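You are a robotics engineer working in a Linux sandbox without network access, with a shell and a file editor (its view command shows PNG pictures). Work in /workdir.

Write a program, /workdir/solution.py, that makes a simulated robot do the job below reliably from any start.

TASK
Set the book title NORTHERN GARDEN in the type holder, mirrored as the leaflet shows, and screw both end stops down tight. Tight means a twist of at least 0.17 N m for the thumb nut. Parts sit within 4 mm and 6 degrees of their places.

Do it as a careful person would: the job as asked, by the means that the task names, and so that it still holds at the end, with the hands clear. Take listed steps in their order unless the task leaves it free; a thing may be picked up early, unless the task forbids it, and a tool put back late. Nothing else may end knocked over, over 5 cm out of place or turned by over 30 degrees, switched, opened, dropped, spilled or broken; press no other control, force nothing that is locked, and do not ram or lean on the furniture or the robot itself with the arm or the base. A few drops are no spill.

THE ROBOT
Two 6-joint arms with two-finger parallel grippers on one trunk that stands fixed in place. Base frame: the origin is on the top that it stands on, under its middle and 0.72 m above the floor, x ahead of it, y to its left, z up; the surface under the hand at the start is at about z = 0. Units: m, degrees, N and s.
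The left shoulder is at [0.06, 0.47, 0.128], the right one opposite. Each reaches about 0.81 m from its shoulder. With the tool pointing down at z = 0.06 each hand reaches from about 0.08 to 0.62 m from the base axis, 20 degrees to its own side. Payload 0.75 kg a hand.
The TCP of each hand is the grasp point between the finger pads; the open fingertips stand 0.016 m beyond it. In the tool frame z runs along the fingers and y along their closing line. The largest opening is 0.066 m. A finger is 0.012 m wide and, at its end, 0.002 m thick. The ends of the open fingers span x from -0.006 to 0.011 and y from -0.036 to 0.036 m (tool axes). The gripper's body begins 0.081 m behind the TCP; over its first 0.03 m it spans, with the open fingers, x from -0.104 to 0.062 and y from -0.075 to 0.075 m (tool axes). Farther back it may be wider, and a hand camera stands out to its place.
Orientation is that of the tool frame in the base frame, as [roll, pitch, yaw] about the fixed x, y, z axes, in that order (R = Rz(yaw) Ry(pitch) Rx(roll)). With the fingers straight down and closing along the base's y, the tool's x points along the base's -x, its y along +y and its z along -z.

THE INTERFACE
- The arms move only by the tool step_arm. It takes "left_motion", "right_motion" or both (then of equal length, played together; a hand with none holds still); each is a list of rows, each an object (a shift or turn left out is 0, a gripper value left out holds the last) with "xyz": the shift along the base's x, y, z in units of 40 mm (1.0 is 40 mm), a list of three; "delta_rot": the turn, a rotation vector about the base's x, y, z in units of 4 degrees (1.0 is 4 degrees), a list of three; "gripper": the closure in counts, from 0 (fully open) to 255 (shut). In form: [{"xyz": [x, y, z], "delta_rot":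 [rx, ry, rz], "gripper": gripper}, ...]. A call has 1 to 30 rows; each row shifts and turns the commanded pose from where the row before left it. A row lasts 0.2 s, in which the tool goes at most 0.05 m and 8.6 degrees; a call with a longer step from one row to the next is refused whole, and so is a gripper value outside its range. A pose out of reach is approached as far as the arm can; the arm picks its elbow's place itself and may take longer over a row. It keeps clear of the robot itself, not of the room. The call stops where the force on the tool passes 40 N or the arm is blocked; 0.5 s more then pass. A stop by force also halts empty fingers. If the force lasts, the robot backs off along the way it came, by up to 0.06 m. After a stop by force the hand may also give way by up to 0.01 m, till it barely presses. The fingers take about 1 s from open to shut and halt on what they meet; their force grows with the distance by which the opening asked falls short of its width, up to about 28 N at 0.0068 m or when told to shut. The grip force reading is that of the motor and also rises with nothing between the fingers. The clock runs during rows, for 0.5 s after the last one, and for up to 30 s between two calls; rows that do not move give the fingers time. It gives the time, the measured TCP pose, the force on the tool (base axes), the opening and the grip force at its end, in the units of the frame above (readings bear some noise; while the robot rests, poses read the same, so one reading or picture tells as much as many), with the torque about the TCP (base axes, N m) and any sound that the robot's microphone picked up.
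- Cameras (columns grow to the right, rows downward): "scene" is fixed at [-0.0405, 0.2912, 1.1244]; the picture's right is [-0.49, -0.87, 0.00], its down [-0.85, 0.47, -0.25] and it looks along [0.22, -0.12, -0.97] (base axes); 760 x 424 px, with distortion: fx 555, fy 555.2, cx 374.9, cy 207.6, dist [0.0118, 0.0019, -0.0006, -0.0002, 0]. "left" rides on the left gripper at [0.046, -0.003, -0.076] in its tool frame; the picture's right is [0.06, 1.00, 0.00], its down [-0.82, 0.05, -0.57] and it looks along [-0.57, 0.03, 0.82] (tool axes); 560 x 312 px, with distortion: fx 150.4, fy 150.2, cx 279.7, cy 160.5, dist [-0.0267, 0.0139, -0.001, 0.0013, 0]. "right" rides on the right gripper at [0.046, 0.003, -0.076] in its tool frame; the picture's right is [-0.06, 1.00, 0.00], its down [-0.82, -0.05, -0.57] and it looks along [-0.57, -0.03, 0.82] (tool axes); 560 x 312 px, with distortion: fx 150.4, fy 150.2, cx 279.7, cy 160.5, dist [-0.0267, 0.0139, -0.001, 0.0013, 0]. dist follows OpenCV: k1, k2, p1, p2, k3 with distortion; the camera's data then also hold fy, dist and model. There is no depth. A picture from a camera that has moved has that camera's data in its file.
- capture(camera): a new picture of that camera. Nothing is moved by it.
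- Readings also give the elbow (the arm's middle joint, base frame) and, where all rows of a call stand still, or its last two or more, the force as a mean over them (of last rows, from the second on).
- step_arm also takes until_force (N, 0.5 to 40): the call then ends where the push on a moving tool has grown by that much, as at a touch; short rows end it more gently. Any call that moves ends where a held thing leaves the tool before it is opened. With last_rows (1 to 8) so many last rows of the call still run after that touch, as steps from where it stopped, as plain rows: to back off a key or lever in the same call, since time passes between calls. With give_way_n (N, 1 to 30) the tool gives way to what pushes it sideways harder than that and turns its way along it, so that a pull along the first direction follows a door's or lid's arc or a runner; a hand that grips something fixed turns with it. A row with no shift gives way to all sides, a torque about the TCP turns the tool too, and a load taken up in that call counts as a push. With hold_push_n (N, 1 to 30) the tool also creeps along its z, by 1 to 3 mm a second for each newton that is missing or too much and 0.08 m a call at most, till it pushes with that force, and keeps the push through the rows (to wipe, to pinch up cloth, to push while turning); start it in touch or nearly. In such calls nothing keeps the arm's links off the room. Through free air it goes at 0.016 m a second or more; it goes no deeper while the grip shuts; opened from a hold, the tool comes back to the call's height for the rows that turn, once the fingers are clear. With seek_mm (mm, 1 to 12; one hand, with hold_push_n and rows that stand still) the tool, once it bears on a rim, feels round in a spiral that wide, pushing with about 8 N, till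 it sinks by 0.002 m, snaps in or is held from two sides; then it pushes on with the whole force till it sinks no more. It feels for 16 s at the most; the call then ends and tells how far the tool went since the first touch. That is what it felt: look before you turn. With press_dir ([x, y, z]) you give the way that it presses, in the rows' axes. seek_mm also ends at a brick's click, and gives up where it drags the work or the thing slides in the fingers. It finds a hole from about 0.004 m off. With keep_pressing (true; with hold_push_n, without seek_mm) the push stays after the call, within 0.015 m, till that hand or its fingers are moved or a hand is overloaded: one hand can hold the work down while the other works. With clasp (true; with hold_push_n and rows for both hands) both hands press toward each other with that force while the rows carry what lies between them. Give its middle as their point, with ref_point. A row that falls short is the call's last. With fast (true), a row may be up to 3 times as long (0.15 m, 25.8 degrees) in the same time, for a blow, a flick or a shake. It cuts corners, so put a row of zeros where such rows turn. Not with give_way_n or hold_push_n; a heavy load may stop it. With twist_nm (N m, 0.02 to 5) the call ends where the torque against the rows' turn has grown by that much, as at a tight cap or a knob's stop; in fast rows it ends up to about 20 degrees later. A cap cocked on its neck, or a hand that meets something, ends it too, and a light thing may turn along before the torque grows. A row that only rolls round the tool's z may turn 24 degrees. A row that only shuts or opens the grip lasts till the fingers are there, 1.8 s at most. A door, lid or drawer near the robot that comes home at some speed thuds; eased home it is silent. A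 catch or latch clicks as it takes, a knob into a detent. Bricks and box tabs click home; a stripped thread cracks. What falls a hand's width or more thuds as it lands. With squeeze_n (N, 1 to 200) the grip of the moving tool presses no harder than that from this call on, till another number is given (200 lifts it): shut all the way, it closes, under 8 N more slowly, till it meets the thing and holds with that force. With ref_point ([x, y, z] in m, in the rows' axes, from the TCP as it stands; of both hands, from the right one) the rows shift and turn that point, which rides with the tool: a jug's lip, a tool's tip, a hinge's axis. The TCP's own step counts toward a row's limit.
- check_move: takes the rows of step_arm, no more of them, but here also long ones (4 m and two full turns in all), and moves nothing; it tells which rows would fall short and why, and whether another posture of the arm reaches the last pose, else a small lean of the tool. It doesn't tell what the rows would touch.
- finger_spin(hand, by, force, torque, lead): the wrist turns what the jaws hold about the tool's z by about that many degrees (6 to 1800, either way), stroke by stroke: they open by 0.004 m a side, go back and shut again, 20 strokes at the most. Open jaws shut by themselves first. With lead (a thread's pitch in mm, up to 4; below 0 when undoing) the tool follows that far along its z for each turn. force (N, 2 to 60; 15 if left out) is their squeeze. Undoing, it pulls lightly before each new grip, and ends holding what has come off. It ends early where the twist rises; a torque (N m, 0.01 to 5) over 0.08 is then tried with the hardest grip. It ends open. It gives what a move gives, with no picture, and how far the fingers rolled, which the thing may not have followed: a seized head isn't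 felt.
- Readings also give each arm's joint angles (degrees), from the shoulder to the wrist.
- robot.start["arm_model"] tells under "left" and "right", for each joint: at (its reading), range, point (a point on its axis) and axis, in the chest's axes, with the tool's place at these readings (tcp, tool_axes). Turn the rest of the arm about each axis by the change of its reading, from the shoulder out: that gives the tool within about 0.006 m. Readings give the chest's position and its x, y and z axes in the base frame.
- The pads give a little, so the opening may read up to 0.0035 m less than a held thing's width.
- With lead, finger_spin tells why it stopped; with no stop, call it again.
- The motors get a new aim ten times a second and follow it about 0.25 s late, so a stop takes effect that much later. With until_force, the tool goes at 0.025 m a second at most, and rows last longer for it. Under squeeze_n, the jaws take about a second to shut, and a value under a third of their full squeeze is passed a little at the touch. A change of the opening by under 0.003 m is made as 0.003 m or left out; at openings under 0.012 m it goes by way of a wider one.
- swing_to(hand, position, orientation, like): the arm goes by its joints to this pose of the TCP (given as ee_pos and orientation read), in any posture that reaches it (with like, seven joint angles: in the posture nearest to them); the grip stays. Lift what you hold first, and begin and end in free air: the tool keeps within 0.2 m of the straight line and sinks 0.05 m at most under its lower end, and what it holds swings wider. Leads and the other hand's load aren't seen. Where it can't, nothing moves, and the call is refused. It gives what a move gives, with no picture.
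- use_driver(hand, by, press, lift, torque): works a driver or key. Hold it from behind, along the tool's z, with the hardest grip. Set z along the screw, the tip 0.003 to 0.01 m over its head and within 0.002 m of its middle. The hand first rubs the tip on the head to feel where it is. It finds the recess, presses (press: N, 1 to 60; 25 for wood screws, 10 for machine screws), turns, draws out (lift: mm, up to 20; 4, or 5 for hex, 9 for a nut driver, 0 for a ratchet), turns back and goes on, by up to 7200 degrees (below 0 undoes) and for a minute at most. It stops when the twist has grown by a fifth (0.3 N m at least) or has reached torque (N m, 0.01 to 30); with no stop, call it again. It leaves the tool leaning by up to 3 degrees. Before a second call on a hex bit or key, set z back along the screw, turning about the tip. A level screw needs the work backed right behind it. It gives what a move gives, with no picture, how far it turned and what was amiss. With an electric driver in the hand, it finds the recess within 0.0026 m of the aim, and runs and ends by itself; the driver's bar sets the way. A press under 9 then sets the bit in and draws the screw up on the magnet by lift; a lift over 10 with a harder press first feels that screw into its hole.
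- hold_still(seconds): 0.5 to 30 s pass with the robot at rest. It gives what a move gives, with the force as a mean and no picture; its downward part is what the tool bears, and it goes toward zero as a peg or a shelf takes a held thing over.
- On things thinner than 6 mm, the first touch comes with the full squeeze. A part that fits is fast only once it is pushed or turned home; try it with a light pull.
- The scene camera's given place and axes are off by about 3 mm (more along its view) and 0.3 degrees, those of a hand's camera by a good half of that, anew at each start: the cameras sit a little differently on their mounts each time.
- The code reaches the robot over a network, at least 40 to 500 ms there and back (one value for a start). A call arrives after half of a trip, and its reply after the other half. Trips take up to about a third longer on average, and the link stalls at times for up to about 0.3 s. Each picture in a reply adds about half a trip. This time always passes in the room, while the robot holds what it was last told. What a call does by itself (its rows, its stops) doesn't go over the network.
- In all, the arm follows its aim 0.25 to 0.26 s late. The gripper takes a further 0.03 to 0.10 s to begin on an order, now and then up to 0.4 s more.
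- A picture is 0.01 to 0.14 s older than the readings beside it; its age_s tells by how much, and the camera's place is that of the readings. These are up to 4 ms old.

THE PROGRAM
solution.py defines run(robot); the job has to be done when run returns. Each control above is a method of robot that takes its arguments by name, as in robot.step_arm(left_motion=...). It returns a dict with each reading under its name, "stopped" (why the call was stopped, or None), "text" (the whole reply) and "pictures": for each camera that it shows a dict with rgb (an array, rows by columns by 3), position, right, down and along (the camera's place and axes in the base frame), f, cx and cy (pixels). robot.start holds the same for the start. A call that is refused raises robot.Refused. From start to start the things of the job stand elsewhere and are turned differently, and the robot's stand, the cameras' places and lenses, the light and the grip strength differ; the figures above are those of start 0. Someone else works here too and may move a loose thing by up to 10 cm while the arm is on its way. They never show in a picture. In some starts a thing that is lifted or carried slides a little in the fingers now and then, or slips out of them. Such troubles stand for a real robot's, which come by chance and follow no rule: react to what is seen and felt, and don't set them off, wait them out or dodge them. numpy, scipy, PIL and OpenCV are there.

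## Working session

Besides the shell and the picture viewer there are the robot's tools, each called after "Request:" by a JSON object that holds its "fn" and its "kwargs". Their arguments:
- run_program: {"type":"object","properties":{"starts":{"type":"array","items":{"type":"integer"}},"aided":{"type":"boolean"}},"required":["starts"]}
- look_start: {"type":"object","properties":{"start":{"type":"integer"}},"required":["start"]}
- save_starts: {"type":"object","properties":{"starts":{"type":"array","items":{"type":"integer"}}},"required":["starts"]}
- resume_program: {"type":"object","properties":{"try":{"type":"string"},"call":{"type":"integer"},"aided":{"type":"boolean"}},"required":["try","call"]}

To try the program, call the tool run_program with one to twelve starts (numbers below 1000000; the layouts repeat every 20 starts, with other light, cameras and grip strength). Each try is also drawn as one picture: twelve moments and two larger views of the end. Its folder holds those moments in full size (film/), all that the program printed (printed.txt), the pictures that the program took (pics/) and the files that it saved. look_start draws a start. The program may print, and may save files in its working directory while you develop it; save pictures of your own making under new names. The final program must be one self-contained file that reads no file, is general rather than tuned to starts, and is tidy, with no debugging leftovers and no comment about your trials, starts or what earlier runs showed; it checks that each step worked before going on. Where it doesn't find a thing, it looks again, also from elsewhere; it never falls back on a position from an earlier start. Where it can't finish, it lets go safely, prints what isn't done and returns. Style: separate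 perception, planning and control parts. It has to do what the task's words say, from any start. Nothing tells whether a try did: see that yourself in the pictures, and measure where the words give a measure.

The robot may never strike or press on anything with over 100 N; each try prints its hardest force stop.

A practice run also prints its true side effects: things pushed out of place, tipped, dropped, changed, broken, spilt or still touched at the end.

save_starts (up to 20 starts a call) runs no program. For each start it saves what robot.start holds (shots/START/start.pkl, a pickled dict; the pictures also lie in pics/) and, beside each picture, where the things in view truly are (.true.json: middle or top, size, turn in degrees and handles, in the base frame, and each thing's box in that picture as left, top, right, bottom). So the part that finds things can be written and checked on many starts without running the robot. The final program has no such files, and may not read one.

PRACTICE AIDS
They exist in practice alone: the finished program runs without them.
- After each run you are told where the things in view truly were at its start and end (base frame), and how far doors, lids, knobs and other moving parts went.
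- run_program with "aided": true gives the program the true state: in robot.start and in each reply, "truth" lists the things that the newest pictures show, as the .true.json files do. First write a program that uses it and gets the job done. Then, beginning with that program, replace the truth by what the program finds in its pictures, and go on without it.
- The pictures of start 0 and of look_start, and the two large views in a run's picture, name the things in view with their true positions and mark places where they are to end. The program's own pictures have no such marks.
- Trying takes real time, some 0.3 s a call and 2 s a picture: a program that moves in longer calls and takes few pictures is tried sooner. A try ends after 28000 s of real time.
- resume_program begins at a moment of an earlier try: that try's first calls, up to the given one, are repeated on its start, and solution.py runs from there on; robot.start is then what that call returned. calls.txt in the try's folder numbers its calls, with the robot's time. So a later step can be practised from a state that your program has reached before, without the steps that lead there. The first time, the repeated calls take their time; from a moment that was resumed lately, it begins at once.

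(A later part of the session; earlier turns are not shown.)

```bash
cd /workdir && cat st.py ns.py wrap.py dv.py ed.py; python ns.py nut 029
```

```text
# st.py RUN from to : compact trace
import sys,re
run=sys.argv[1]; lo=int(sys.argv[2]); hi=int(sys.argv[3]); skip=sys.argv[4] if len(sys.argv)>4 else r'checkpoint|faces|practice'
for l in open(f'/workdir/runs/{run}/trace.txt'):
    m=re.match(r'\[(\d+)\]',l)
    if not m or lo<=int(m[1])<=hi and not re.search(skip,l): print(re.sub(r'\[ ','[',re.sub(r' +',' ',l.rstrip()))[:150])
import re,glob,sys
import numpy as np
kind=sys.argv[1]
for d in sorted(sum((glob.glob(f'runs/{r}_start*') for r in sys.argv[2:]),[])):
    on=False; out=''
    for l in open(d+'/trace.txt'):
        m=re.search(r'--- (\S+) (left|right)',l)
        if '---' in l or 'checkpoint' in l:
            if on and out: print(d[5:],side,out)
            out=''; on=bool(m and m[1]==kind); side=m and m[2][0]
        if not on: continue
        v=[float(x) for x in re.findall(r'-?\d+\.\d*',l)]
        if 'aimed' in l: out+=f' | a({v[0]:.1f},{v[1]:.1f})'
        if 'pushed' in l: out+=f' ({v[0]:.1f},{v[1]:.1f},{v[2]:.1f};{v[8]:.0f})'
        if 'TROUBLE' in l: out+=' T'
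    if on and out: print(d[5:],side,out)

# ---- development wrapper
import pickle as _pk, base64 as _b64, zlib as _zl, time as _tm, traceback as _tb
np.set_printoptions(precision=1, suppress=True, linewidth=200)
_CAP = [1600]; _LOG = []; _N = [0]; _CK = []; _TR = []
def trace(*a):
    s = ' '.join(f'{x:.2f}' if isinstance(x, float) else str(x) for x in a if x is not None)
    _TR.append(f'[{_N[0]}] ' + s)
class _P(_pk.Pickler):
    def persistent_id(s, o):
        if isinstance(o, Shape): return ('shape', o.name, float(o.points[0, 1]))
        if isinstance(o, (GlyphReader, View, _Rec, Sighting)): return (type(o).__name__,)
    def reducer_override(s, o): return NotImplemented
def _dump(o):
    import io; f = io.BytesIO(); _walk = _flat(o); _pk.dump(_walk, f); return _zl.compress(f.getvalue(), 1)
def _flat(o, memo=None):
    memo = {} if memo is None else memo
    if isinstance(o, Shape): return ('#shape', o.name, float(o.points[0, 1]))
    if isinstance(o, (GlyphReader, View, _Rec, Sighting)): return ('#' + type(o).__name__,)
    if type(o).__name__ in ('Job', 'Arm', 'World', 'Hand', 'Thing', 'Chain'):
        if id(o) in memo: return ('#ref', memo[id(o)])
        k = memo[id(o)] = len(memo); return ('#obj', k, type(o).__name__, {a: _flat(v, memo) for a, v in vars(o).items() if a != 'reply'})
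    if isinstance(o, collections.Counter): return o
    if isinstance(o, dict): return ('#dict', [(_flat(k, memo), _flat(v, memo)) for k, v in o.items()])
    if isinstance(o, (list, tuple, set)): return ('#' + type(o).__name__, [_flat(v, memo) for v in o])
    return o
_RD = []
def _unflat(o, robot, memo):
    if not isinstance(o, tuple): return o
    u = lambda v: _unflat(v, robot, memo)
    if o[0] == '#shape': return finger_shape(int(np.sign(o[2]))) if o[1] == 'finger' else FALLEN[o[1][7:]] if o[1].startswith('fallen') else SHAPES[o[1]]
    if o[0] == '#GlyphReader':
        if not _RD: _RD.append(GlyphReader())
        return _RD[0]
    if o[0] == '#_Rec': return robot
    if o[0] == '#ref': return memo[o[1]]
    if o[0] == '#obj':
        x = memo[o[1]] = object.__new__(globals()[o[2]])
        if o[2] == 'World': x.lost, x.taken, x.census = [], [], NEEDED + collections.Counter('BCPF')
        if o[2] == "Arm": x.refused = []
        if o[2] == 'Thing': x.balked = False
        if o[2] == 'Hand': x.greys = []
        if o[2] == 'Job': x.stuck, x.homes, x.tight = set(), {}, set()
        for a, v in o[3].items(): setattr(x, a, u(v))
        return x
    if o[0] == '#dict': return {u(k): u(v) for k, v in o[1]}
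    if o[0] in ('#list', '#tuple', '#set'): return {'#list': list, '#tuple': tuple, '#set': set}[o[0]](u(v) for v in o[1])
def _load(b, robot=None): return _unflat(_pk.loads(_zl.decompress(b)), robot, {})
def checkpoint(job):
    _CK.append((_N[0], _dump(job))); trace('checkpoint', _LOG[-1]['r'].get('time') if _LOG else 0)
    if _STOP is not None and len(_CK) > _STOP: raise SystemExit
class _Rec:
    def __init__(s, robot): s._r = robot; s.start = robot.start; s.Refused = robot.Refused
    def __getattr__(s, name):
        f = getattr(s._r, name)
        def call(**kw):
            if _N[0] > _CAP[0]: print('CAP'); raise SystemExit
            r = f(**kw); _N[0] += 1; q = dict(r)
            q['pictures'] = {c: {k: v for k, v in p.items() if k != 'rgb'} for c, p in r.get('pictures', {}).items()}
            _LOG.append(dict(n=_N[0], name=name, kw=kw, r=q)); return r
        return call
_observe = World.observe
def _obs(s, hand, picture, *a, **k):
    if _LOG: _LOG[-1]['world'] = _dump(s); _LOG[-1]['args'] = (a, k)
    return _observe(s, hand, picture, *a, **k)
World.observe = _obs
_run = run
def run(robot):
    rec = _Rec(robot)
    try:
        if _RESUME:
            _N[0] = _RESUME[0]; job = _load(_b64.b64decode(_RESUME[1]), rec)
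        else: job = Job(rec)
        (_main(job, rec) if '_main' in globals() else job.run())
    except SystemExit: pass
    except Exception: trace(_tb.format_exc()); print(_tb.format_exc()[-600:])
    finally:
        _pk.dump(dict(log=_LOG, ck=_CK, start={k: v for k, v in robot.start.items() if k != 'pictures'}), open('log.pkl', 'wb')); open('trace.txt', 'w').write('\n'.join(_TR) + '\n')
import sys,glob,time,types,pickle
import numpy as np, cv2
from tl import load,save,up,grid,caps
np.set_printoptions(precision=2,suppress=True,linewidth=190)
def source(last='z'): return ''.join(open(f).read() for f in sorted(glob.glob('/workdir/src/?_*.py')) if f.split('/')[-1][0]<=last)
def module(last='z'):
    open('/tmp/sol_dev.py','w').write(source(last)); m=types.ModuleType('sol'); sys.modules['sol']=m; exec(compile(source(last),'/tmp/sol_dev.py','exec'),m.__dict__); return m
def draw(S,W,hand,sight,k=2.5,rows=190):
    im=up((255*(W.view.rgb/255.)**.7).astype('u1'),k); cam=W.camera(hand)
    for t,s in sight.items():
        if t.slot is None and t.name!='finger': rel=s.relative
        else: rel=W.relative(cam,t)[0]
        px=W.view.project(S.apply(rel,s.points))
        for u,f in zip(px,getattr(s,'fits',np.zeros(len(px)))): cv2.circle(im,tuple(int(round(v*4)) for v in (u+.5)*k-.5),3,(0,255,255) if f>.5 else (255,0,0),-1,cv2.LINE_AA,2)
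        if len(px): cv2.putText(im,f'{t.name[:2]}{s.quality:.2f}',tuple(int(v) for v in px.max(0)*k),0,.4,(255,255,0) if W.good(s) else (255,0,255))
    return im[:int(rows*k)]
def show(S,W):
    print('; '.join(f"{t.name}({p[0,3]:.1f},{p[1,3]:.1f},{np.degrees(S.heading(p)):.1f})x{t.seen}" for t in sorted(W.things,key=lambda t:t.name) for p in [W.pose(t)]))
def devmod():
    m=types.ModuleType('sol'); sys.modules['sol']=m; s=source()+"\n_STOP=None\n_RESUME=None\n"+open('/workdir/wrap.py').read(); open('/tmp/sol_dev.py','w').write(s)
    exec(compile(s,'/tmp/sol_dev.py','exec'),m.__dict__); np.set_printoptions(precision=2); return m
def runlog(run): return pickle.load(open(glob.glob(f'/workdir/runs/{run}/log.pkl')[0],'rb'))
def shot(S,run,n,L=None):
    e=[e for e in (L or runlog(run))['log'] if e['n']==n][0]; side=e['kw']['camera']; p=dict(e['r']['pictures'][side])
    later=sum(x['name']=='capture' and x['n']>=n for x in (L or runlog(run))['log'])
    f=sorted(glob.glob(f'/workdir/runs/{run}/pics/*.png'),key=lambda f:int(f.split('/')[-1].split('_')[0]))[-later]; assert side in f
    p['rgb']=cv2.imread(f)[...,::-1].copy()
    W=S._load(e['world']) if 'world' in e else None
    return W,side,p,e
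def sub(f,a,b):
    f='/workdir/src/'+f; s=open(f).read(); assert s.count(a)==1,(f,a,s.count(a)); open(f,'w').write(s.replace(a,b))
def between(f,a,b,new):
    f='/workdir/src/'+f; s=open(f).read(); assert s.count(a)==1,(a,s.count(a)); i=s.index(a); j=s.index(b,i+len(a)) if b else len(s); open(f,'w').write(s[:i]+new+s[j:])
029_start50 l  | a(0.0,0.3) (-0.5,-0.9,3.2;2) (-0.5,-0.8,-0.5;2)
029_start50 r  | a(-0.5,-0.8) (-1.3,-0.5,4.4;10) (-1.1,0.3,4.0;12) | a(-0.5,-0.1) (0.5,0.3,1.7;0) (0.7,0.4,-0.8;11) | a(0.1,0.7) (-1.1,0.3,4.7;6) (-0.5,1.3,4.5;10) | a(-0.6,0.0) (-1.1,-0.1,4.4;7) (-1.3,0.9,4.2;12) | a(-0.8,-1.0) (-1.3,-1.5,4.1;5) (-0.4,-0.1,4.3;8) | a(1.1,1.1) | a(-1.2,0.5) (-0.9,-0.0,3.9;13) (0.5,0.5,-1.3;2)
029_start51 l  | a(-0.1,-0.3) (0.3,0.8,3.6;9) (0.2,-0.6,-1.1;8)
029_start51 r  | a(-0.2,0.3) (-1.3,-1.6,3.8;13) (-1.2,-1.4,3.8;14) | a(-1.8,-0.2) | a(-0.2,0.4) (-0.8,0.8,3.9;1) (-0.6,1.1,1.9;2) | a(-1.2,-0.3) (-1.9,-0.8,4.2;15) (-1.3,-0.3,2.2;17) | a(0.0,-0.7) (-0.1,0.9,2.4;2) (-0.3,1.3,-1.4;8)
029_start52 l  | a(-0.6,0.4) (0.3,-1.5,3.5;4) (0.3,-1.0,-0.3;2)
029_start52 r  | a(-0.1,0.4) (-1.6,-0.8,2.8;2) (-1.2,0.0,-0.6;2)
029_start53 l  | a(-0.5,0.3) (-0.3,0.2,1.4;2) (-0.3,-0.2,-1.3;6)
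029_start53 r  | a(-0.0,0.2) (0.2,-0.1,3.8;11) (0.2,0.4,3.7;12) | a(0.1,-0.5) (-0.8,0.2,1.5;2) (-1.2,0.3,-1.6;12)
029_start54 l  | a(-0.5,0.4) (-0.2,-0.1,2.5;1) (-0.6,-0.3,-1.2;11)
029_start54 r  | a(-0.4,-0.1) (-0.7,0.6,3.5;8) (-0.5,1.7,3.2;14) | a(-0.3,-0.1) (-0.7,-0.2,3.6;14) (-0.7,0.8,2.4;17) | a(-0.2,0.5) (-0.8,1.5,3.0;6) (-0.6,2.5,2.5;14) | a(-1.0,0.2) (-2.3,0.1,2.5;8) (-2.2,0.6,2.4;16) | a(-0.0,-0.6) (-0.7,0.1,2.7;7) (-0.4,1.3,2.2;14) | a(0.4,0.4) (-0.1,-0.6,2.6;8) (0.8,0.1,-2.1;6)
029_start55 l  | a(-0.3,0.1) (-0.3,-0.7,2.2;3) (-0.2,0.1,-0.6;2)
029_start55 r  | a(-0.0,0.2) (-0.5,-0.3,1.2;1) (-0.8,-0.6,-0.4;13) | a(-0.1,0.3) (-0.2,-0.5,3.8;2) (-0.8,-0.7,-0.1;8) | a(-0.2,0.9) (0.3,2.1,4.6;14) (0.2,3.2,3.3;15) | a(-1.2,-0.1) (-0.6,-0.4,2.3;2) (-0.5,0.2,-0.9;3)
029_start56 l  | a(0.0,0.7) (-0.6,-0.2,2.7;2) (-0.3,-0.3,-1.6;8)
029_start56 r  | a(-0.5,1.3) | a(-0.5,0.2) (0.3,-0.1,3.8;2) (0.2,0.2,3.6;14) | a(-0.1,0.9) (-0.7,-0.4,1.9;2) (-0.7,0.0,-1.3;10)
029_start57 l  | a(-0.3,0.1) (-0.7,-0.2,2.7;3) (-0.6,0.0,-0.1;2)
029_start57 r  | a(-0.2,0.3) (-0.2,-0.2,3.2;3) (0.6,-0.3,-1.2;8)
029_start58 l  | a(-0.3,-0.0) (-0.8,0.5,1.9;4) (-0.7,0.3,0.3;4) | a(-0.4,0.3) (-1.3,-1.0,2.7;2) (-0.5,-0.0,-0.6;2)
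029_start58 r  | a(-0.1,0.1) (-0.8,0.1,2.3;2) (-0.5,0.8,-0.5;-0)
029_start59 l  | a(-0.2,0.1) (-0.7,0.4,2.9;1) (-0.6,0.1,-1.1;8)
029_start59 r  | a(-0.4,0.0) (-0.4,-0.0,2.3;2) (0.4,0.9,-0.0;3)
029_start60 l  | a(0.1,0.1) (-1.6,0.5,3.6;10) (-1.0,-0.6,3.1;6) | a(-0.4,0.1) (0.0,-0.9,2.8;1) (0.0,-0.2,-0.9;8)
029_start60 r  | a(-0.4,0.3) (-1.3,-1.1,1.7;3) (-0.9,-0.2,0.1;1)
029_start61 l  | a(-0.5,0.2) (0.3,-0.4,4.3;-0) (0.2,-0.2,1.8;1) | a(-0.4,-0.4) (-0.3,-1.1,3.3;-1) (-0.4,-0.0,-1.3;10)
029_start61 r  | a(-1.0,0.3) (-0.5,-0.6,1.8;3) (-1.2,-0.5,-0.5;13) | a(-0.1,-0.4) (-0.7,-0.9,3.6;2) (-0.9,-0.6,0.2;8) | a(-0.3,0.6) (-0.9,-0.8,0.9;-3) (-1.0,-0.8,0.6;8) | a(0.4,-0.5) | a(-0.6,-1.1) (-0.8,-1.4,4.1;3) (-1.3,-2.1,1.2;10) | a(0.4,0.0) (0.5,0.4,6.0;12) (0.8,-0.4,5.4;7) | a(-0.7,0.7) (-0.0,1.9,5.8;11) (0.4,2.8,4.6;14) | a(-0.1,-0.7) (-0.3,0.3,4.4;7) (-0.6,-0.4,0.5;3) T
029_start61 r  | a(0.1,-0.3) (-0.8,1.3,4.1;3) (-1.2,-0.1,0.8;-0) | a(-0.3,0.0) (-0.9,0.9,3.8;6) (-0.9,-0.0,-0.3;12) | a(-0.4,0.7) (-0.9,0.4,3.5;2) (-0.8,-0.1,0.0;9) | a(-0.6,-0.1) (-0.8,-0.2,2.1;2) (-1.1,-0.1,-0.0;13) | a(-0.3,-1.1) (-0.5,-0.5,3.1;-1) (-0.9,-0.8,0.8;12) | a(0.4,-0.4) (0.8,0.3,4.1;11) (0.9,0.9,3.7;13) | a(-1.0,1.2) (-0.2,0.2,2.2;3) (-0.9,-0.0,-0.8;12) | a(0.1,-0.4) (0.6,-0.4,5.0;13) (0.6,0.4,4.8;12) T
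029_start61 r  | a(0.0,-0.4) (-1.3,-0.6,3.4;2) (-0.9,-0.1,0.4;4) | a(-0.4,0.2) (-0.9,-0.8,2.3;1) (-1.2,-0.7,0.7;9) | a(-0.7,0.8) (-0.3,-0.3,2.4;2) (-0.9,-0.2,-0.4;13) | a(-0.7,0.2) (-1.3,-0.7,1.4;2) (-1.2,-0.4,-0.1;12) | a(-0.4,-0.4) (-0.8,-0.2,3.2;1) (-0.9,-0.1,0.2;9) | a(0.2,-0.2) (0.3,0.2,5.1;12) (0.9,1.1,5.1;13) | a(-1.0,0.0) (-0.9,0.2,2.2;1) (-1.1,-0.1,-0.5;14) | a(0.1,-0.9) (-0.5,-0.1,1.7;2) (-0.9,-0.2,-0.6;11) T
029_start61 r  | a(0.2,-0.1) (-0.9,0.5,3.7;2) (-1.0,0.1,-0.1;13) | a(-0.6,-0.5) (-0.4,0.0,3.7;2) (-0.8,0.1,-0.3;12) | a(-0.5,0.9) (0.4,2.0,4.7;13) (0.2,3.0,3.9;13) | a(-1.5,-0.9) | a(-0.3,-0.9) (-0.5,-1.5,3.3;13) (-0.9,-0.2,-0.7;3)
```

```bash
cd /workdir && grep -n -e '--- nut' -e TROUBLE runs/029_start61/trace.txt | tail; python ns.py nut 025 | cut -c1-400
```

```text
116:[185] TROUBLE sort 1 of the near row a part is not where it was
259:[377] --- nut left [326.6 -41.5]
323:[507] --- nut right [326.3 -96.3]
372:[590] TROUBLE setting on the near nut a nut does not go onto its stud
375:[599] --- nut right [ 192.6 -152.3]
429:[685] TROUBLE setting on the near nut a nut does not go onto its stud
432:[694] --- nut right [ 193.  -152.5]
485:[780] TROUBLE setting on the near nut a nut does not go onto its stud
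488:[789] --- nut right [ 192.  -152.3]
025_start38 l  | a(0.0,-0.3) (-0.1,-0.5,2.2;3) (-0.3,-0.7,-1.5;12)
025_start38 r  | a(-0.6,-0.2) (-0.7,0.0,2.0;3) (-1.2,-0.4,-0.9;10)
025_start39 l  | a(0.0,-0.3) (-1.1,1.4,3.1;11) (-0.0,-0.1,-1.5;5)
025_start39 r  | a(-0.1,0.3) (-0.0,-0.2,3.6;6) (0.2,0.3,3.5;11) | a(-0.1,0.0) (0.3,0.5,3.6;1) (0.3,1.1,2.8;5) | a(-0.2,0.3) (-0.7,-0.1,2.5;7) (-1.0,1.3,-0.4;2)
025_start41 l  | a(-0.0,-0.1) (-0.0,-0.0,3.3;4) (-0.2,-0.6,-1.1;9)
025_start41 r  | a(0.2,-0.4) (-0.5,0.4,2.0;3) (0.1,0.8,-1.2;15)
025_start42 l  | a(0.0,-0.1) (-0.9,0.1,3.4;10) (-0.5,-0.4,3.4;9) | a(-0.4,-0.2) (-0.2,-0.6,3.1;3) (-0.5,-1.7,-1.5;8)
025_start42 r  | a(0.3,-0.1) (-0.1,-1.4,3.4;14) (0.2,-0.9,2.1;14) | a(0.3,-0.4) (-0.6,-1.4,3.1;8) (-0.3,-1.0,2.1;16) | a(0.3,0.2) (-0.6,-0.6,2.9;5) (-0.7,-0.4,2.9;14) | a(0.1,-0.0) (-0.2,-0.7,2.6;2) (-0.2,-1.1,1.0;14)
025_start42 r  | a(1.3,-0.3) | a(0.2,0.0) (-0.4,-3.1,3.9;9) (-0.1,-1.8,3.1;14) | a(-0.1,0.3) (-0.2,-0.7,3.6;12) (0.1,-0.3,3.0;12) | a(-0.0,-0.8) (-0.5,-1.2,3.5;8) (-0.4,-0.7,3.2;15) | a(0.5,-0.0) (1.0,-0.4,2.8;9) (1.0,-0.4,2.7;14) | a(-0.9,0.1) (-0.2,0.6,2.7;-1) (-0.8,1.0,0.4;3)
025_start43 l  | a(0.4,-0.2) (-0.6,0.8,3.4;10) (-0.3,-0.4,0.2;2)
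025_start43 r  | a(0.1,0.3) (-0.1,0.5,2.5;2) (-0.5,0.7,-0.1;13)
025_start44 l  | a(-0.1,-0.1) (-0.0,-0.8,3.0;1) (-1.2,-0.7,-2.1;5)
025_start44 r  | a(0.2,0.3) (-0.1,-0.4,3.2;3) (-0.3,-1.1,-0.6;12)
025_start45 l  | a(0.3,0.1) (-0.4,-0.1,2.2;2) (-0.4,0.1,-1.7;12)
025_start45 r  | a(-0.1,-0.0) (-0.8,-0.3,2.7;3) (-0.8,-0.2,0.4;9)
025_start46 l  | a(-0.1,-0.1) (0.7,-1.8,3.8;0) (-0.0,-1.3,-1.1;8)
025_start46 r  | a(-0.2,0.2) (0.3,0.5,3.8;9) (0.5,0.8,3.6;16) | a(-0.4,-0.1) (0.2,1.6,3.8;1) (0.4,2.0,3.6;18) | a(0.1,0.8) (-0.6,-0.1,3.6;10) (-2.0,0.5,-1.4;9)
025_start47 l  | a(0.0,-0.6) (-0.2,1.0,3.1;6) (0.2,-0.3,-1.9;5)
025_start47 r  | a(1.1,0.8) | a(0.3,-0.1) (0.1,0.2,3.5;9) (0.1,1.1,3.2;14) | a(-0.3,0.4) (0.5,2.9,3.0;7) (0.8,4.0,2.4;14) | a(0.2,-0.9) (0.6,-0.3,2.2;10) (0.4,0.9,1.7;17)
025_start48 l  | a(-0.1,0.3) (-0.3,0.6,3.3;8) (-0.2,-0.6,-0.6;3)
025_start48 r  | a(0.0,-0.3) (0.5,-1.1,3.7;7) (0.7,-0.6,3.5;17) | a(-0.2,-0.2) (0.0,-1.0,3.6;14) (0.3,-0.6,3.2;17) | a(-0.0,0.8) (-0.6,-0.6,3.1;16) (-1.1,0.8,-1.6;9)
025_start49 l  | a(-0.1,-0.1) (1.2,1.1,3.7;3) (1.5,0.9,3.4;15) | a(0.3,0.2) (-0.8,0.9,3.3;11) (-0.6,0.7,2.9;17) | a(-0.1,0.7) (0.3,1.0,2.9;12) (0.4,0.8,2.9;13) | a(-0.4,-0.2) (-1.1,-0.5,2.0;-0) (-1.1,-0.6,-0.9;2)
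025_start49 r  | a(0.4,0.1) (-0.0,-1.0,4.8;14) (0.6,0.8,2.4;1) | a(-0.3,-0.1) (-1.1,-0.8,5.2;12) (-1.1,-0.6,5.2;15) | a(0.4,0.9) (0.1,0.2,1.5;2) (0.1,0.7,0.5;15)
```

```bash
cd /workdir && cat src/c_shapes.py
```

```text
TRAY = 8.0            # height of the surface that the parts stand on
SORT_LENGTH = 21.0    # a sort's size across its row
LETTER_HEIGHT, SHOULDER, SPACER_HEIGHT = 23.0, 20.5, 20.0
SPACER, SPACER_WIDTH = " ", 16.3

# The holder, from the middle of its foot; its rows run along y.
BASE_TOP, ROW_FLOOR, ROW_RIM = 8.6, 23.2, 31.9
ROW_OFFSET, ROW_WIDTH, ROW_END = 20.4, 22.3, 68.85
STUD_OFFSET, STUD_TOP = 112.6, 29.5
BASE_X, BASE_Y, BLOCK_X, BLOCK_Y = 48.6, 134.5, 43.0, 77.1
DOT_X, DOT_Y, DOT_PITCH, DOT_RADIUS = -43.3, 101.3, 13.1, 4.05

# An end stop, from the foot of its hole; its nose points along -y.
STOP_WIDTH, STOP_PLATE, STOP_HEIGHT = 20.4, 9.0, 31.2
STOP_TAIL, STOP_BACK, STOP_FRONT, STOP_NOSE, NOSE_FOOT = 12.0, 27.2, 35.0, 43.9, 15.3
STOP_HOLE = 3.4
NUT_RADIUS, NUT_HEIGHT, NUT_HOLE = 12.45, 12.1, 2.85
THREAD_TOP, PITCH = 24.6, 1.0
FINGER_TIP, PAD_MIDDLE, PAD_GIVE = 16.0, 3.4, 0.9


class Shape:
    """Edges by which a thing is found in pictures, and boxes that hide what lies behind it.

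    A polarity of 1 says that the left side of an edge, seen from above, is the brighter.
    The `telling` points decide whether the thing is there; the others only help to place it.
    A part also has `handles` (middle, closing axis, width) and `rests`: the axes that can point
    up when it lies still, each with the number of quarter turns that it is from standing.
    """

    lean = 24.0    # degrees from which a part that is let go still falls back on its foot

    def __init__(self, name, height, spacing, weight=25.0):
        self.name, self.height, self.spacing, self.weight = name, height, spacing, weight
        self.points, self.tangents = np.zeros((0, 3)), np.zeros((0, 3))
        self.polarity, self.boxes = np.zeros(0, int), np.zeros((0, 2, 3))
        self.telling, self.helping, self.upright = np.zeros(0, bool), False, self

    def path(self, corners, polarity=0):
        corners = np.array(corners, float)
        legs = np.diff(corners, axis=0)
        ends = np.r_[0, np.cumsum(np.linalg.norm(legs, axis=1))]
        count = max(2, int(round(ends[-1] / self.spacing)))
        along = (np.arange(count) + 0.5) * ends[-1] / count
        leg = np.searchsorted(ends, along) - 1
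        direction = legs[leg] / np.diff(ends)[leg, None]
        self.points = np.r_[self.points, corners[leg] + direction * (along - ends[leg])[:, None]]
        self.tangents = np.r_[self.tangents, direction * ends[-1] / count]
        self.polarity = np.r_[self.polarity, np.full(count, polarity)]
        self.telling = np.r_[self.telling, np.full(count, not self.helping)]

    def loop(self, corners, z, polarity=0):
        self.path([(x, y, z) for x, y in list(corners) + [corners[0]]], polarity)

    def circle(self, x, y, z, radius, polarity=0):
        turns = np.arange(48) * np.pi / 24
        self.loop(np.c_[x + radius * np.cos(turns), y + radius * np.sin(turns)], z, polarity)

    def box(self, one, other, edges=""):
        """A box with its top ("t"), bottom ("b") and vertical ("v") edges as asked."""
        low, high = np.minimum(one, other).astype(float), np.maximum(one, other).astype(float)
        self.boxes = np.r_[self.boxes, [[low, high]]]
        corners = [(low[0], low[1]), (high[0], low[1]), (high[0], high[1]), (low[0], high[1])]
        for a, b in zip(corners, corners[1:] + corners[:1]):
            for letter, start, end in (("t", (*a, high[2]), (*b, high[2])), ("b", (*a, low[2]), (*b, low[2])),
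                                       ("v", (*a, low[2]), (*a, high[2]))):
                if letter in edges:
                    self.path([start, end])

    def nearest_rest(self, pose):
        return max(self.rests, key=lambda rest: pose[2, :3] @ rest[1])

    @property
    def corners(self):
        return np.array([c for box in self.boxes for c in itertools.product(*box.T)])

    @property
    def middle(self):
        return self.boxes.mean(axis=(0, 1))

    @property
    def material(self):
        return "brass" if self.upright.name in GLYPHS else "blue" if self.upright.name == "stop" else "steel"


X, Y, Z = np.eye(3)


def sort_shape(name, width, height, spacing):
    shape = Shape(name, height, spacing)
    shape.width, shape.grip = width, SORT_LENGTH
    shape.handles = [(Z * height / 2, axis, size) for axis, size in ((X, SORT_LENGTH), (Y, width), (Z, height))]
    shape.rests = [(0, Z), (1, X), (1, -X), (1, Y), (1, -Y), (0 if name == SPACER else 2, -Z)]
    return shape


def letter_shape(name):
    width, outline = GLYPHS[name]
    shape = sort_shape(name, width, LETTER_HEIGHT, 1.1)
    shape.loops = [np.array(part.split(), float).reshape(-1, 2) / 10 for part in outline.split("|")]
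    for loop in shape.loops:
        shape.loop(loop, LETTER_HEIGHT, polarity=1)
    shape.telling = (width / 2 - np.abs(shape.points[:, 1]) > 2.4) | (np.abs(shape.tangents[:, 1]) > 0.8)
    shape.helping, shape.spacing = True, 2.5
    shape.box((-SORT_LENGTH / 2, -width / 2, 0), (SORT_LENGTH / 2, width / 2, LETTER_HEIGHT - 1), "bv")
    return shape


def spacer_shape():
    shape = sort_shape(SPACER, SPACER_WIDTH, SPACER_HEIGHT, 1.5)
    shape.box((-SORT_LENGTH / 2, -SPACER_WIDTH / 2, 0), (SORT_LENGTH / 2, SPACER_WIDTH / 2, SPACER_HEIGHT), "t")
    shape.helping, shape.spacing = True, 2.5
    shape.box(*shape.boxes[0], "bv")
    shape.face = [(x, y, SPACER_HEIGHT) for x in (-7, 0, 7) for y in (-5, 0, 5)]
    return shape


def nut_shape():
    shape = Shape("nut", NUT_HEIGHT, 1.3)
    shape.grip = 2 * NUT_RADIUS - 0.4
    shape.circle(0, 0, NUT_HEIGHT, NUT_RADIUS, polarity=1)
    shape.circle(0, 0, NUT_HEIGHT, NUT_HOLE, polarity=-1)
    for x, y in ((11.5, 4.8), (8.8, 8.8), (4.8, 11.5)):
        shape.box((-x, -y, 0), (x, y, NUT_HEIGHT - 0.5))
    shape.face = [(8 * np.cos(t), 8 * np.sin(t), NUT_HEIGHT) for t in np.arange(9) * 0.7]
    shape.handles = [(Z * NUT_HEIGHT / 2, frame(yaw=turn * DEG)[:3, 0], shape.grip) for turn in range(0, 180, 15)]
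    shape.rests, shape.lean = [(0, Z), (0, -Z)], 50.0
    return shape


def stop_shape():
    shape = Shape("stop", STOP_HEIGHT, 1.8, weight=40.0)
    shape.grip, half = STOP_WIDTH, STOP_WIDTH / 2
    profile = [(STOP_TAIL, 0), (STOP_TAIL, STOP_PLATE), (-STOP_BACK, STOP_PLATE), (-STOP_BACK, STOP_HEIGHT),
               (-STOP_NOSE, STOP_HEIGHT), (-STOP_NOSE, NOSE_FOOT), (-STOP_FRONT, NOSE_FOOT), (-STOP_FRONT, 0)]
    for x in (-half, half):
        shape.path([(x, y, z) for y, z in profile + profile[:1]])
    for y, z in profile:
        shape.path([(-half, y, z), (half, y, z)])
    shape.circle(0, 0, STOP_PLATE, STOP_HOLE, polarity=-1)
    shape.box((-half, STOP_TAIL, 0), (half, -STOP_FRONT, STOP_PLATE))
    shape.box((-half, -STOP_BACK, 0), (half, -STOP_FRONT, STOP_HEIGHT))
    shape.box((-half, -STOP_BACK, NOSE_FOOT), (half, -STOP_NOSE, STOP_HEIGHT))
    shape.face = ([(x, y, STOP_HEIGHT) for x in (-6, 6) for y in (-31, -40)]
                  + [(x, y, STOP_PLATE) for x in (-7, 7) for y in (7, -8, -18)])
    plate, _, head = shape.boxes.mean(axis=1)
    shape.handles = [(plate, X, STOP_WIDTH), (head, X, STOP_WIDTH), (head, Y, STOP_NOSE - STOP_BACK),
                     (plate, Y, STOP_TAIL + STOP_FRONT), (plate, Z, STOP_PLATE)]
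    shape.rests = [(0, Z), (1, X), (1, -X), (2, tipped(150, 0)[:3, 2])]
    return shape


def fallen_shape(upright):
    """A part as it is known when it may lie any way up: by the edges of its body and the plain skin between them."""
    shape = Shape("fallen " + upright.name, upright.height, 2.5)
    shape.upright, shape.boxes = upright, upright.boxes
    if upright.name == "stop":
        shape.points, shape.tangents, shape.telling = upright.points, upright.tangents, upright.telling
        shape.polarity = 0 * upright.polarity
    elif upright.name == "nut":
        for z, radius in itertools.product((0, NUT_HEIGHT), (NUT_RADIUS, NUT_HOLE)):
            shape.circle(0, 0, z, radius)
    else:
        shape.boxes = np.zeros((0, 2, 3))
        shape.box(upright.boxes[0, 0], np.minimum(upright.boxes[0, 1], SHOULDER), "tbv")
    skin = []
    for (low, high), normal in itertools.product(shape.boxes, (X, Y, Z, -X, -Y, -Z)):
        for shares in itertools.product(*([(1 + n) / 2] if n else [0.27, 0.5, 0.73] for n in normal)):
            point = low + shares * (high - low)
            covered = ((point + normal > shape.boxes[:, 0]) & (point + normal < shape.boxes[:, 1])).all(axis=1).any()
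            if not covered and np.linalg.norm(shape.points - point, axis=1).min() > 3:
                skin.append((point, normal))
    shape.skin, shape.normals = np.array(skin[::len(skin) // 60 + 1]).transpose(1, 0, 2)
    return shape


def holder_shape():
    shape = Shape("holder", ROW_RIM, 3.0, weight=120.0)
    inner, outer = ROW_OFFSET - ROW_WIDTH / 2, ROW_OFFSET + ROW_WIDTH / 2
    shape.box((-BASE_X, -BASE_Y, 0), (BASE_X, BASE_Y, BASE_TOP), "t")
    shape.box((-BLOCK_X, -BLOCK_Y, BASE_TOP), (BLOCK_X, BLOCK_Y, ROW_FLOOR), "bv")
    shape.box((-inner, -BLOCK_Y, ROW_FLOOR), (inner, BLOCK_Y, ROW_RIM))
    rim = []
    for s in (1, -1):
        shape.box((s * outer, -BLOCK_Y, ROW_FLOOR), (s * BLOCK_X, BLOCK_Y, ROW_RIM))
        shape.box((s * inner, -s * ROW_END, ROW_FLOOR), (s * outer, -s * BLOCK_Y, ROW_RIM))
        row = [(s * outer, s * BLOCK_Y), (s * outer, -s * ROW_END), (s * inner, -s * ROW_END), (s * inner, s * BLOCK_Y)]
        rim += [(s * BLOCK_X, -s * BLOCK_Y), (s * BLOCK_X, s * BLOCK_Y)] + row
        shape.loop(row, ROW_FLOOR)
    shape.loop(rim, ROW_RIM)
    shape.face = [(x, y, ROW_RIM) for x in (-37, 0, 37) for y in range(-70, 71, 10)]
    shape.spacing = 1.5
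    for s in (1, -1):
        shape.circle(DOT_X, DOT_Y + s * DOT_PITCH / 2, BASE_TOP, DOT_RADIUS)
    return shape


def finger_shape(sign):
    """The outline of a fingertip in the tool frame, with the jaws shut."""
    shape = Shape("finger", 0.0, 1.3)
    outline = [(11.4, 9.3, -1.0), (8.4, 0.6, FINGER_TIP), (8.4, 0.1, FINGER_TIP), (-1.5, 0.1, FINGER_TIP), (-13.8, 3.45, -18.0)]
    shape.path(np.array(outline) * [1, sign, 1], polarity=-sign)
    shape.hull = np.array(outline + [(20, 31, -44), (29, 30, -48), (-30, 7, -55), (-30, 30, -55), (25, 7, -65),
                                     (25, 30, -65)]) * [1, sign, 1]
    return shape


def finger_bulk(opening):
    """Points on the lower part of both fingers, in the tool frame."""
    sections = ((-1.5, 8.4, 0, FINGER_TIP), (-1.5, 8.4, 2, FINGER_TIP), (-5, 10, 5.5, 7), (-8, 11.5, 9.5, -1), (-14, 15, 18, -18))
    return np.array([(x, sign * (opening / 2 + y), z) for first, last, y, z in sections
                     for x in np.linspace(first, last, 3) for sign in (1, -1)])


def hand_bulk(opening):
    """Points on the rest of the hand, in the tool frame: the upper fingers, the camera and the body."""
    fingers = [(x, sign * (opening / 2 + y), z) for x, z in ((-20, -35), (20, -40), (-30, -55), (29, -50))
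               for y in (5, 30) for sign in (1, -1)]
    camera = [(x, y, -72) for x in (46, 64) for y in (-22, 0, 22)]
    body = [(x, y, -81) for x in np.linspace(-104, 62, 9) for y in np.linspace(-75, 75, 9)]
    return np.array(fingers + camera + body)


LETTERS = {name: letter_shape(name) for name in GLYPHS}
SHAPES = {shape.name: shape for shape in [*LETTERS.values(), spacer_shape(), nut_shape(), stop_shape(), holder_shape()]}
FALLEN = {name: fallen_shape(shape) for name, shape in SHAPES.items() if name != "holder"}
```

```bash
cd /workdir && python st.py 029_start61 507 600; echo ......; python st.py 029_start61 789 900
```

```text
[507] --- nut right [326.3 -96.3]
[510] see 0.91
[511] grasp [-1. -0.5 0.1 0. -0.3 0.1] [-1.1 -0.3 1.8]
[512] width 24.10 24.50
[514] look ho0.81 nu0.87 [-0.6 0.7 -0.4 0.3 0.1 0.6]
[517] look ho0.87 nu0.88 [-0.5 0.7 -0.6 0.4 0.1 1.2]
[525] aimed [-1. 0.3 6.3 -0.1 0.6 -0.2] [0.4 1.9 -1. ]
[526] pushed [-0.5 -0.6 1.8 -0.2 0.1 -0. ] [-0.4 0.6 3. ]
[527] pushed [-1.2 -0.5 -0.5 -0.3 -0. 0.1] [-0.4 0.4 12.9]
[528] pulled [-0.4 -0.9 2. -0.6 -0.3 0.2] [-0.1 0.4 -4.1]
[529] pulled [-0.3 -0.3 5.8 -0.6 -0.4 0.1] [0.3 0.7 -4.1]
[531] look ho0.85 nu0.91 [-0.7 0.7 -1. 0.2 -0.2 1.2]
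[537] aimed [-0.1 -0.4 7.3 -0.1 0.1 -0.2] [1.4 1.5 -1. ]
[538] pushed [-0.7 -0.9 3.6 -0. -0.1 -0.1] [0.7 0.8 2.2]
[539] pushed [-0.9 -0.6 0.2 -0.2 0.1 -0.1] [-0.1 -1.2 7.6]
[540] pulled [-0.8 -0.4 3.7 -0.1 -0.1 -0. ] [0.7 0.7 -4.4]
[541] pulled [-1. -0.5 7.6 -0.1 -0.1 -0.1] [0.2 -0.7 -3.2]
[543] look ho0.87 nu0.92 [-0.7 0.8 -1. 0.4 0.3 1. ]
[545] aimed [-0.3 0.6 6.8 -0.8 0.2 -0.6] [-1. -2. 0.9]
[546] pushed [-0.9 -0.8 0.9 -0.2 0. 0.2] [2.1 6.7 -2.7]
[547] pushed [-1. -0.8 0.6 -0.2 0.1 0.2] [-4.7 -11.3 8.3]
[548] pulled [-0.5 -1.3 3.8 -0.2 0. 0.1] [1.3 2.4 -3.4]
[549] pulled [-0.6 -1.6 5.4 -0.1 0. 0.1] [0.1 1.9 -4.2]
[551] look ho0.84 nu0.94 [-1.4 0.8 -1. 0.6 1.5 0.9]
[559] aimed [0.4 -0.5 7.3 -1.3 -0.3 -0.5] [1.6 1.5 -0.8]
[561] look ho0.86 nu0.92 [-1.4 0.8 -1. 0.5 1.5 1.1]
[561] aimed [-0.6 -1.1 6.1 -0.2 0.2 -0.2] [1.1 5.4 -1.7]
[562] pushed [-0.8 -1.4 4.1 -0.2 0. 0.3] [-0.8 0.7 2.8]
[563] pushed [-1.3 -2.1 1.2 0. 0.1 0.2] [-0.5 -1.8 10.4]
[564] pulled [-1.1 -2.2 5.8 0.1 0.1 0.1] [-0.5 -0.6 -4.1]
[565] pulled [-0.8 -2. 9.9 0.1 0. 0.1] [0. 0.2 -3.7]
[567] look ho0.85 nu0.86 [-2.6 0.8 -1. 0.5 4.7 1.4]
[569] aimed [0.4 0. 6.6 0. -0.4 0.1] [0. -1.6 -1.7]
[570] pushed [0.5 0.4 6. 0.3 0. 0.3] [-1.7 -1.1 11.7]
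[571] pushed [0.8 -0.4 5.4 0.2 0. 0.2] [-2.1 -3.5 7.4]
[572] pulled [1.7 -0.1 10.7 0.1 -0. 0.2] [-0.8 0.8 -3.8]
[573] pulled [1.8 0.6 16. 0.3 -0. 0.2] [0.4 2.7 -3.8]
[575] look ho0.86 nu0.91 [-3.9 0.8 -1.2 0. 7.4 1.8]
[578] aimed [-0.7 0.7 7. -0.5 -0.4 0.2] [0.7 1. -0.3]
[579] pushed [-0. 1.9 5.8 0.3 0. -0.3] [-0.1 -1.2 10.9]
[580] pushed [0.4 2.8 4.6 0.6 -0.2 -0. ] [-0.2 -0.5 13.6]
[581] pulled [1.7 3.1 8.7 0.8 -0.3 0. ] [0.1 -0.5 -4.5]
[582] pulled [3.1 3.6 13.6 0.7 -0.3 0. ] [0.3 1.4 -4.9]
[584] look ho0.84 nu0.98 [-5. 0.8 -1.5 -0.4 11.2 2.2]
[586] aimed [-0.1 -0.7 7.7 0. 0.2 0.1] [-0.2 -2.3 -2.2]
[587] pushed [-0.3 0.3 4.4 0.1 -0.1 0.2] [-1.4 -1.3 7.1]
[588] pushed [-0.6 -0.4 0.5 -0. 0.2 0.4] [-0.7 -0.3 2.6]
[589] pulled [-0.1 -0.3 3.1 -0.4 0.1 0.4] [-1.3 -2.8 -4.6]
[590] pulled [0.8 1.6 8.2 -0.3 -0.2 0.6] [-0.1 -0.3 -3.6]
[590] TROUBLE setting on the near nut a nut does not go onto its stud
[595] put [0.8 0.1 0.8 -0.2 0.1 0. ] [-2.6 -4.7 9.2] 21.10
[599] --- nut right [192.6 -152.3]
......
[789] --- nut right [192. -152.3]
[791] see 0.97
[793] see 0.93
[794] grasp [-0.7 -0. 0.3 -0. 0. 0.1] [0. 0.6 2.7]
[795] width 23.70 24.50
[797] look ho0.83 nu0.84 [-0.1 0. -0. 0.2 0.9 0.4]
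[800] look ho0.83 nu0.87 [-0. -0. -0.2 0.3 1. 0.8]
[801] aimed [0.2 -0.1 7.2 -0.3 -0.3 -0.2] [0.9 2.6 1.2]
[802] pushed [-0.9 0.5 3.7 -0.3 0.2 -0.3] [0.1 0.6 1.8]
[803] pushed [-1. 0.1 -0.1 -0.2 0.2 0. ] [-0.1 -2.2 12.8]
[804] pulled [-0.9 0.2 1.9 0. 0.2 0. ] [1. -0.6 -3.9]
[805] pulled [-1.3 0.5 4.3 -0.1 0.4 -0. ] [0.8 -0.3 -5. ]
[807] look ho0.79 nu0.86 [0.2 0. -0.3 -0. 1.2 0.9]
[810] aimed [-0.6 -0.5 6.6 -0.6 0.3 -0.1] [0.3 0.4 -1.9]
[811] pushed [-0.4 0. 3.7 0. 0.2 -0.2] [-0.2 1.1 1.8]
[812] pushed [-0.8 0.1 -0.3 0. 0.2 0.1] [-0.7 -1.8 12.5]
[813] pulled [-0.8 0.3 3. -0.3 0.3 0.1] [-1. -2.9 -4.2]
[814] pulled [-0.3 1.2 6.5 0.1 0.2 0.1] [0.5 0.3 -3.6]
[816] look ho0.84 nu0.84 [0.6 0.1 -0.2 -0.2 1.6 0.7]
[820] aimed [-0.5 0.9 7. 0. 0.8 -0.7] [-0.8 -0.4 -0.5]
[821] pushed [0.4 2. 4.7 0.1 -0.7 0.2] [1.6 3.3 12.7]
[822] pushed [0.2 3. 3.9 0.6 -0.4 0.2] [-1.3 1.5 13. ]
[823] pulled [1.7 3.6 7.9 0.6 -0.8 0.3] [-0.5 0.5 -4.5]
[824] pulled [2.1 4.1 11.2 0.7 -0.8 0.3] [-0.3 0.2 -4.4]
[826] look ho0.77 nu0.96 [0.9 0. -0.1 -0.5 8.3 0.7]
[834] aimed [-1.5 -0.9 6.5 -0.4 -0.3 -0.2] [-1.4 -2.6 -2.3]
[836] look ho0.87 nu0.96 [0.9 0. 0. -0.5 8.5 0.5]
[839] aimed [-0.3 -0.9 7.3 -0.4 0. 0.2] [0.5 1.2 -1.2]
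[840] pushed [-0.5 -1.5 3.3 -0.3 -0. 0.2] [-0.3 -2.2 13. ]
[841] pushed [-0.9 -0.2 -0.7 0.2 -0.1 -0. ] [0.5 3.1 3.2]
[845] nut [-20.5 -112.8 24.6] 0.82 0.44 [217.5 16.4]
[849] 0 [-2.3 -0.9 -0.3 -0.2 1.1] [-0.6 -1.1 -1.2] 0.03 23.70
[854] 1 [-2.4 -0.8 0.8 -0.2 0.9] [-1.9 0.5 0.3] 0.04 24.10
[856] 2 [-2.8 -0.7 0.8 -0.2 1. ] [-1.9 -2.4 -0.1] 0.03 23.30
[858] nut [-20.3 -112.9 23.1] 0.80 0.49 [217.2 16.8]
[862] 3 [-2.8 -0.8 -0.4 -0.5 -0.1] [-3.2 -6.2 -1. ] 0.03 23.70
[865] 4 [-3.8 -0.4 -1.1 -0.3 -0.2] [-2.7 -1.9 -2. ] 0.03 24.10
[869] 5 [-2.4 -0.7 0.5 -0.8 -0.2] [0.2 0.6 0.5] 0.04 23.70
[871] nut [-20.1 -113.1 22.3] 0.77 0.53 [217.3 16.9]
[872] 6 [-2. -0.6 0.9 -0.9 0.2] [2.7 3.4 0.5] 0.05 23.30
[875] 7 [-2.5 -0.5 -0.2 -0.9 0.2] [-1.1 1. 0.2] 0.08 24.10
[877] 8 [-2.9 -0.5 -0.2 -0.8 0.2] [-1. 0.6 -1.1] 0.04 23.70
[879] nut [-20. -113.2 21.8] 0.76 0.56 [216.7 16.8]
[881] 9 [-2.1 -0.9 0.7 -1.4 -0.1] [-2.2 -4.5 -2.4] 0.04 23.30
[885] 10 [-2. -0.7 -0.6 -1.5 0.4] [0.5 1.6 2.5] 0.08 24.10
[889] 11 [-0.3 -0.9 -0.4 -1.9 0.8] [-1.4 -3.5 0.9] 0.03 23.70
[891] nut [-19.9 -113.2 21. ] 0.80 0.57 [216.8 17. ]
[893] 12 [-1.9 -0.9 -0.1 -1.7 0.7] [0.6 -1.3 -0.4] 0.01 23.70
[896] 13 [-2.7 -0.9 0.5 -1.8 0.5] [-2.1 -1.7 1. ] 0.04 24.10
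[898] 14 [-1.6 -0.6 1. -1.8 0.6] [-1.1 0.8 0.2] 0.04 24.10
[900] nut [-19.8 -113.3 20.2] 0.80 0.56 [216.8 17.1]
```

```bash
cd /workdir && ls runs | tail -40 | tr '\n' ' '; cat m7.py; for d in runs/02[6-9]_start*; do echo $d; grep -B2 -A1 pulled $d/trace.txt | awk '{$1=$1};1' | grep -B2 -E 'pulled.*-(8\.[5-9]|9\.|[1-9][0-9]\.)[0-9]* ?\]' | head -12; done
```

```text
023_start33 023_start34 023_start35 023_start36 023_start37 024_start20 024_start21 024_start22 024_start23 024_start24 024_start25 024_start26 024_start28 025_start38 025_start39 025_start40 025_start41 025_start42 025_start43 025_start44 025_start45 025_start46 025_start47 025_start48 025_start49 026_start42 027_start42 028_start42 029_start50 029_start51 029_start52 029_start53 029_start54 029_start55 029_start56 029_start57 029_start58 029_start59 029_start60 029_start61 
def _seek(d, robot):
    arm=d.arm; t=arm.reply['time']; world=d.world
    arm.note(robot.step_arm(**{arm.side+'_motion':[{"xyz":[0,0,0]}]*3}, hold_push_n=8, seek_mm=4))
    trace(arm.reply['time']-t, [l[-110:] for l in arm.reply['text'].split('\n') if 'went' in l], (arm.stopped or 'NOT STOPPED')[30:110]); arm.stopped=None
    d.report('sought')
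    world.loosen(world.holder, spreads(0.5, 0.5, 0, 0, 0, 0.25)); world.loosen(d.thing, spreads(0.1, 0.5, 0.5, 1, 2, 0.3))
    d.look(); d.report('seen'); trace('holder', world.pose(world.holder)[:2,3])
def _main(job, robot):
    row=-1; world=job.world
    if (row,'stop') in job.placed:
        d = job.fetch("nut", frame(*stud(row, THREAD_TOP)[:3,3]), row); arm=d.arm
        top = STUD_TOP - THREAD_TOP
        d.bring(frame(z=top+2), 20)
        for k,(x,y) in enumerate([(1.5,0),(0,1.5),(-1.5,0),(0,-1.5),(0,-1),(0,0)]):
            trace('== try',x,y)
            d.aim(frame(x,y,top+2), (0.4,0.4,1,1,1,4))
            d.push(frame(x,y,top-1.5), speed=1)
            _seek(d, robot)
            arm.roll(-45, 8, sink=-1.5); d.report('unscrewed')
            d.lift(top+5); d.report('lifted')
    else:
        d = job.fetch("stop", stud(row, BASE_TOP), row); top = STUD_TOP - BASE_TOP
        def at(x, back, height, tilt=0, yaw=0): return frame(x, back, height, yaw * DEG) @ tipped(-tilt, 0)
        d.bring(at(0, 0, top + 3, 4), 17)
        for k,(x,y) in enumerate([(0,0.3),(1.8,0),(0,2),(-1.8,0),(0,-1.8),(0,0.3)]):
            trace('== try',x,y)
            d.aim(at(x, y, top + 3, 4), (0.6, 0.5, 1.5, 1, 1, 0.5))
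            d.push(at(x, y, top - 3, 4))
            _seek(d, robot)
            d.lift(top+6); d.report('lifted')
runs/026_start42
runs/027_start42
runs/028_start42
runs/029_start50
runs/029_start51
runs/029_start52
runs/029_start53
runs/029_start54
runs/029_start55
runs/029_start56
runs/029_start57
runs/029_start58
runs/029_start59
runs/029_start60
runs/029_start61
```

```bash
cd /workdir && grep -h pulled runs/02[6-9]_start*/trace.txt | awk '{$1=$1};1' | sed 's/\[ /[/g' | awk '{print $NF}' | tr -d ']' | sort -n | tr '\n' ' '; echo; grep -v -e checkpoint runs/026_start42/trace.txt | awk '{$1=$1};1' | cut -c1-140 | head -70
```

```text
-5.1 -4.9 -4.9 -4.9 -4.8 -4.7 -4.7 -4.7 -4.7 -4.7 -4.7 -4.6 -4.6 -4.6 -4.6 -4.5 -4.5 -4.5 -4.5 -4.5 -4.5 -4.4 -4.4 -4.4 -4.4 -4.4 -4.4 -4.4 -4.3 -4.3 -4.3 -4.3 -4.2 -4.2 -4.2 -4.1 -4.1 -4.1 -4.1 -4.1 -4.1 -4.1 -3.9 -3.9 -3.9 -3.9 -3.9 -3.8 -3.8 -3.8 -3.8 -3.8 -3.8 -3.8 -3.7 -3.7 -3.7 -3.7 -3.7 -3.7 -3.7 -3.6 -3.6 -3.6 -3.6 -3.6 -3.6 -3.6 -3.5 -3.4 -3.4 -3.4 -3.4 -3.4 -3.4 -3.3 -3.3 -3.3 -3.3 -3.2 -3.2 -3.2 -3.1 -3.1 -2.9 -2.8 -2.8 -2.6 -2.1      
[534] --- nut right [323.8 -96.8]
[537] see 0.89
[539] see 0.84
[540] grasp [ 0.1 0. 0.7 -0.1 0. 0.2] [0.7 0.6 2. ]
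[541] width 23.80 24.50
[543] look ho0.85 nu0.81 [-1.1 0.3 -0.1 0.2 -0.1 0. ]
[544] == try 0 0
[546] look ho0.84 nu0.83 [-1.3 0.3 0.1 0.8 -0.5 -0.1]
[551] aimed [ 0.1 0.6 7.7 0.8 -0.3 0.1] [-0.3 0.4 -0.2]
[552] pushed [ 0.1 0.5 3.9 0.1 0.1 -0.2] [-1.6 -4.3 -1.1]
[553] 8.20 ["right joints allow a turn about the tool's z of: [190.0, -150.0]", 'the right tool went since the first touch: [-0.0004, -0.000
[553] sought [-0.5 2.6 -2.5 0.7 -0.1 -0.1] [-0.9 -1.4 0.8] stopped in row 3 (right hand): it sank and bears again, or is held from two sides
[554] held [-0.6 2.6 -2.5 0.8 -0. -0.1] [ 0.2 -1.5 -1.2]
[555] look ho0.86 nu0.80 [-1.3 0.3 0.2 -0.2 -0.7 0.3]
[555] seen [-0.2 1. -2.3 1.1 1. -0.5] [ 0.2 -1.5 -1.2]
[556] lifted [-1.1 0.5 0.8 0. 1.4 -0.4] [ 1.7 2.9 -17.8]
[557] lifted [-1.2 -0.9 4.5 -0.5 1.6 -0.4] [ 1.6 2.4 -17.4]
[557] == try 1.50 0
[558] Traceback (most recent call last):
File "solution.py", line 2343, in run
(_main(job, rec) if '_main' in globals() else job.run())
~~~~~^^^^^^^^^^
File "solution.py", line 2356, in _main
d.aim(frame(x,y,top+2), (0.4,0.4,1,1,1,4))
~~~~~^^^^^^^^^^^^^^^^^^^^^^^^^^^^^^^^^^^^^
File "solution.py", line 1755, in aim
self.look()
~~~~~~~~~^^
File "solution.py", line 1736, in look
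self.check_grip()
~~~~~~~~~~~~~~~^^
File "solution.py", line 1732, in check_grip
raise Trouble("a part slipped out of the fingers")
<run_path>.Trouble: a part slipped out of the fingers
```

```bash
cd /workdir && grep -n -e '--- nut' -e TROUBLE runs/025_start42/trace.txt; cat m6.py | head -40
```

```text
205:[295] TROUBLE sort 8 of the near row a part is not where it was
251:[359] TROUBLE the near end stop a stop's nose does not go into the row
273:[403] --- nut left [324.6 -41.6]
342:[534] --- nut right [323.8 -96.8]
367:[585] TROUBLE tightening the near nut the fingers have lost the nut
369:[592] TROUBLE setting on the near nut a nut has come off its stud
371:[595] --- nut right [ 171.2 -158.5]

def _main(job, robot):
    import sys
    rng = np.random.default_rng(int(abs(job.world.hands['left'].read[0, 3] * 1000 + job.world.hands['right'].read[1, 3] * 77)) + _N[0])
    travel = Arm.travel; last = []; Job.TRIES = 5; _CAP[0] = _N[0] + 1000
    def faulty(arm, goal, opening=None):
        t = job.world.held(arm.hand)
        if t and sys._getframe(1).f_code.co_name == 'bring' and rng.random() < (0.0 if t.name in LETTERS or t.name == SPACER else 0.75) and last.count((t.name, len(job.placed))) < 1:
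            here = arm.pose; s = rng.random() ** 1.3
            a, b = (raised(p, TRAVEL - p[2, 3]) for p in (here, goal))
            mid = moved(a, s * difference(b, a)); nxt = moved(a, min(s + 0.35, 1) * difference(b, a))
            if arm.solve(mid) is not None and arm.solve(nxt) is not None:
                arm.follow([a, mid]); arm.follow([nxt], opening=45, speed=12); arm.grip(0)
                last.append((t.name, len(job.placed))); trace('DROP', repr(t.name), mid[:2, 3]); print('DROP', repr(t.name), end='; ')
                raise Trouble('practice drop')
        return travel(arm, goal, opening)
    Arm.travel = faulty
    if _RESUME: job.recover()
    job.run()
```

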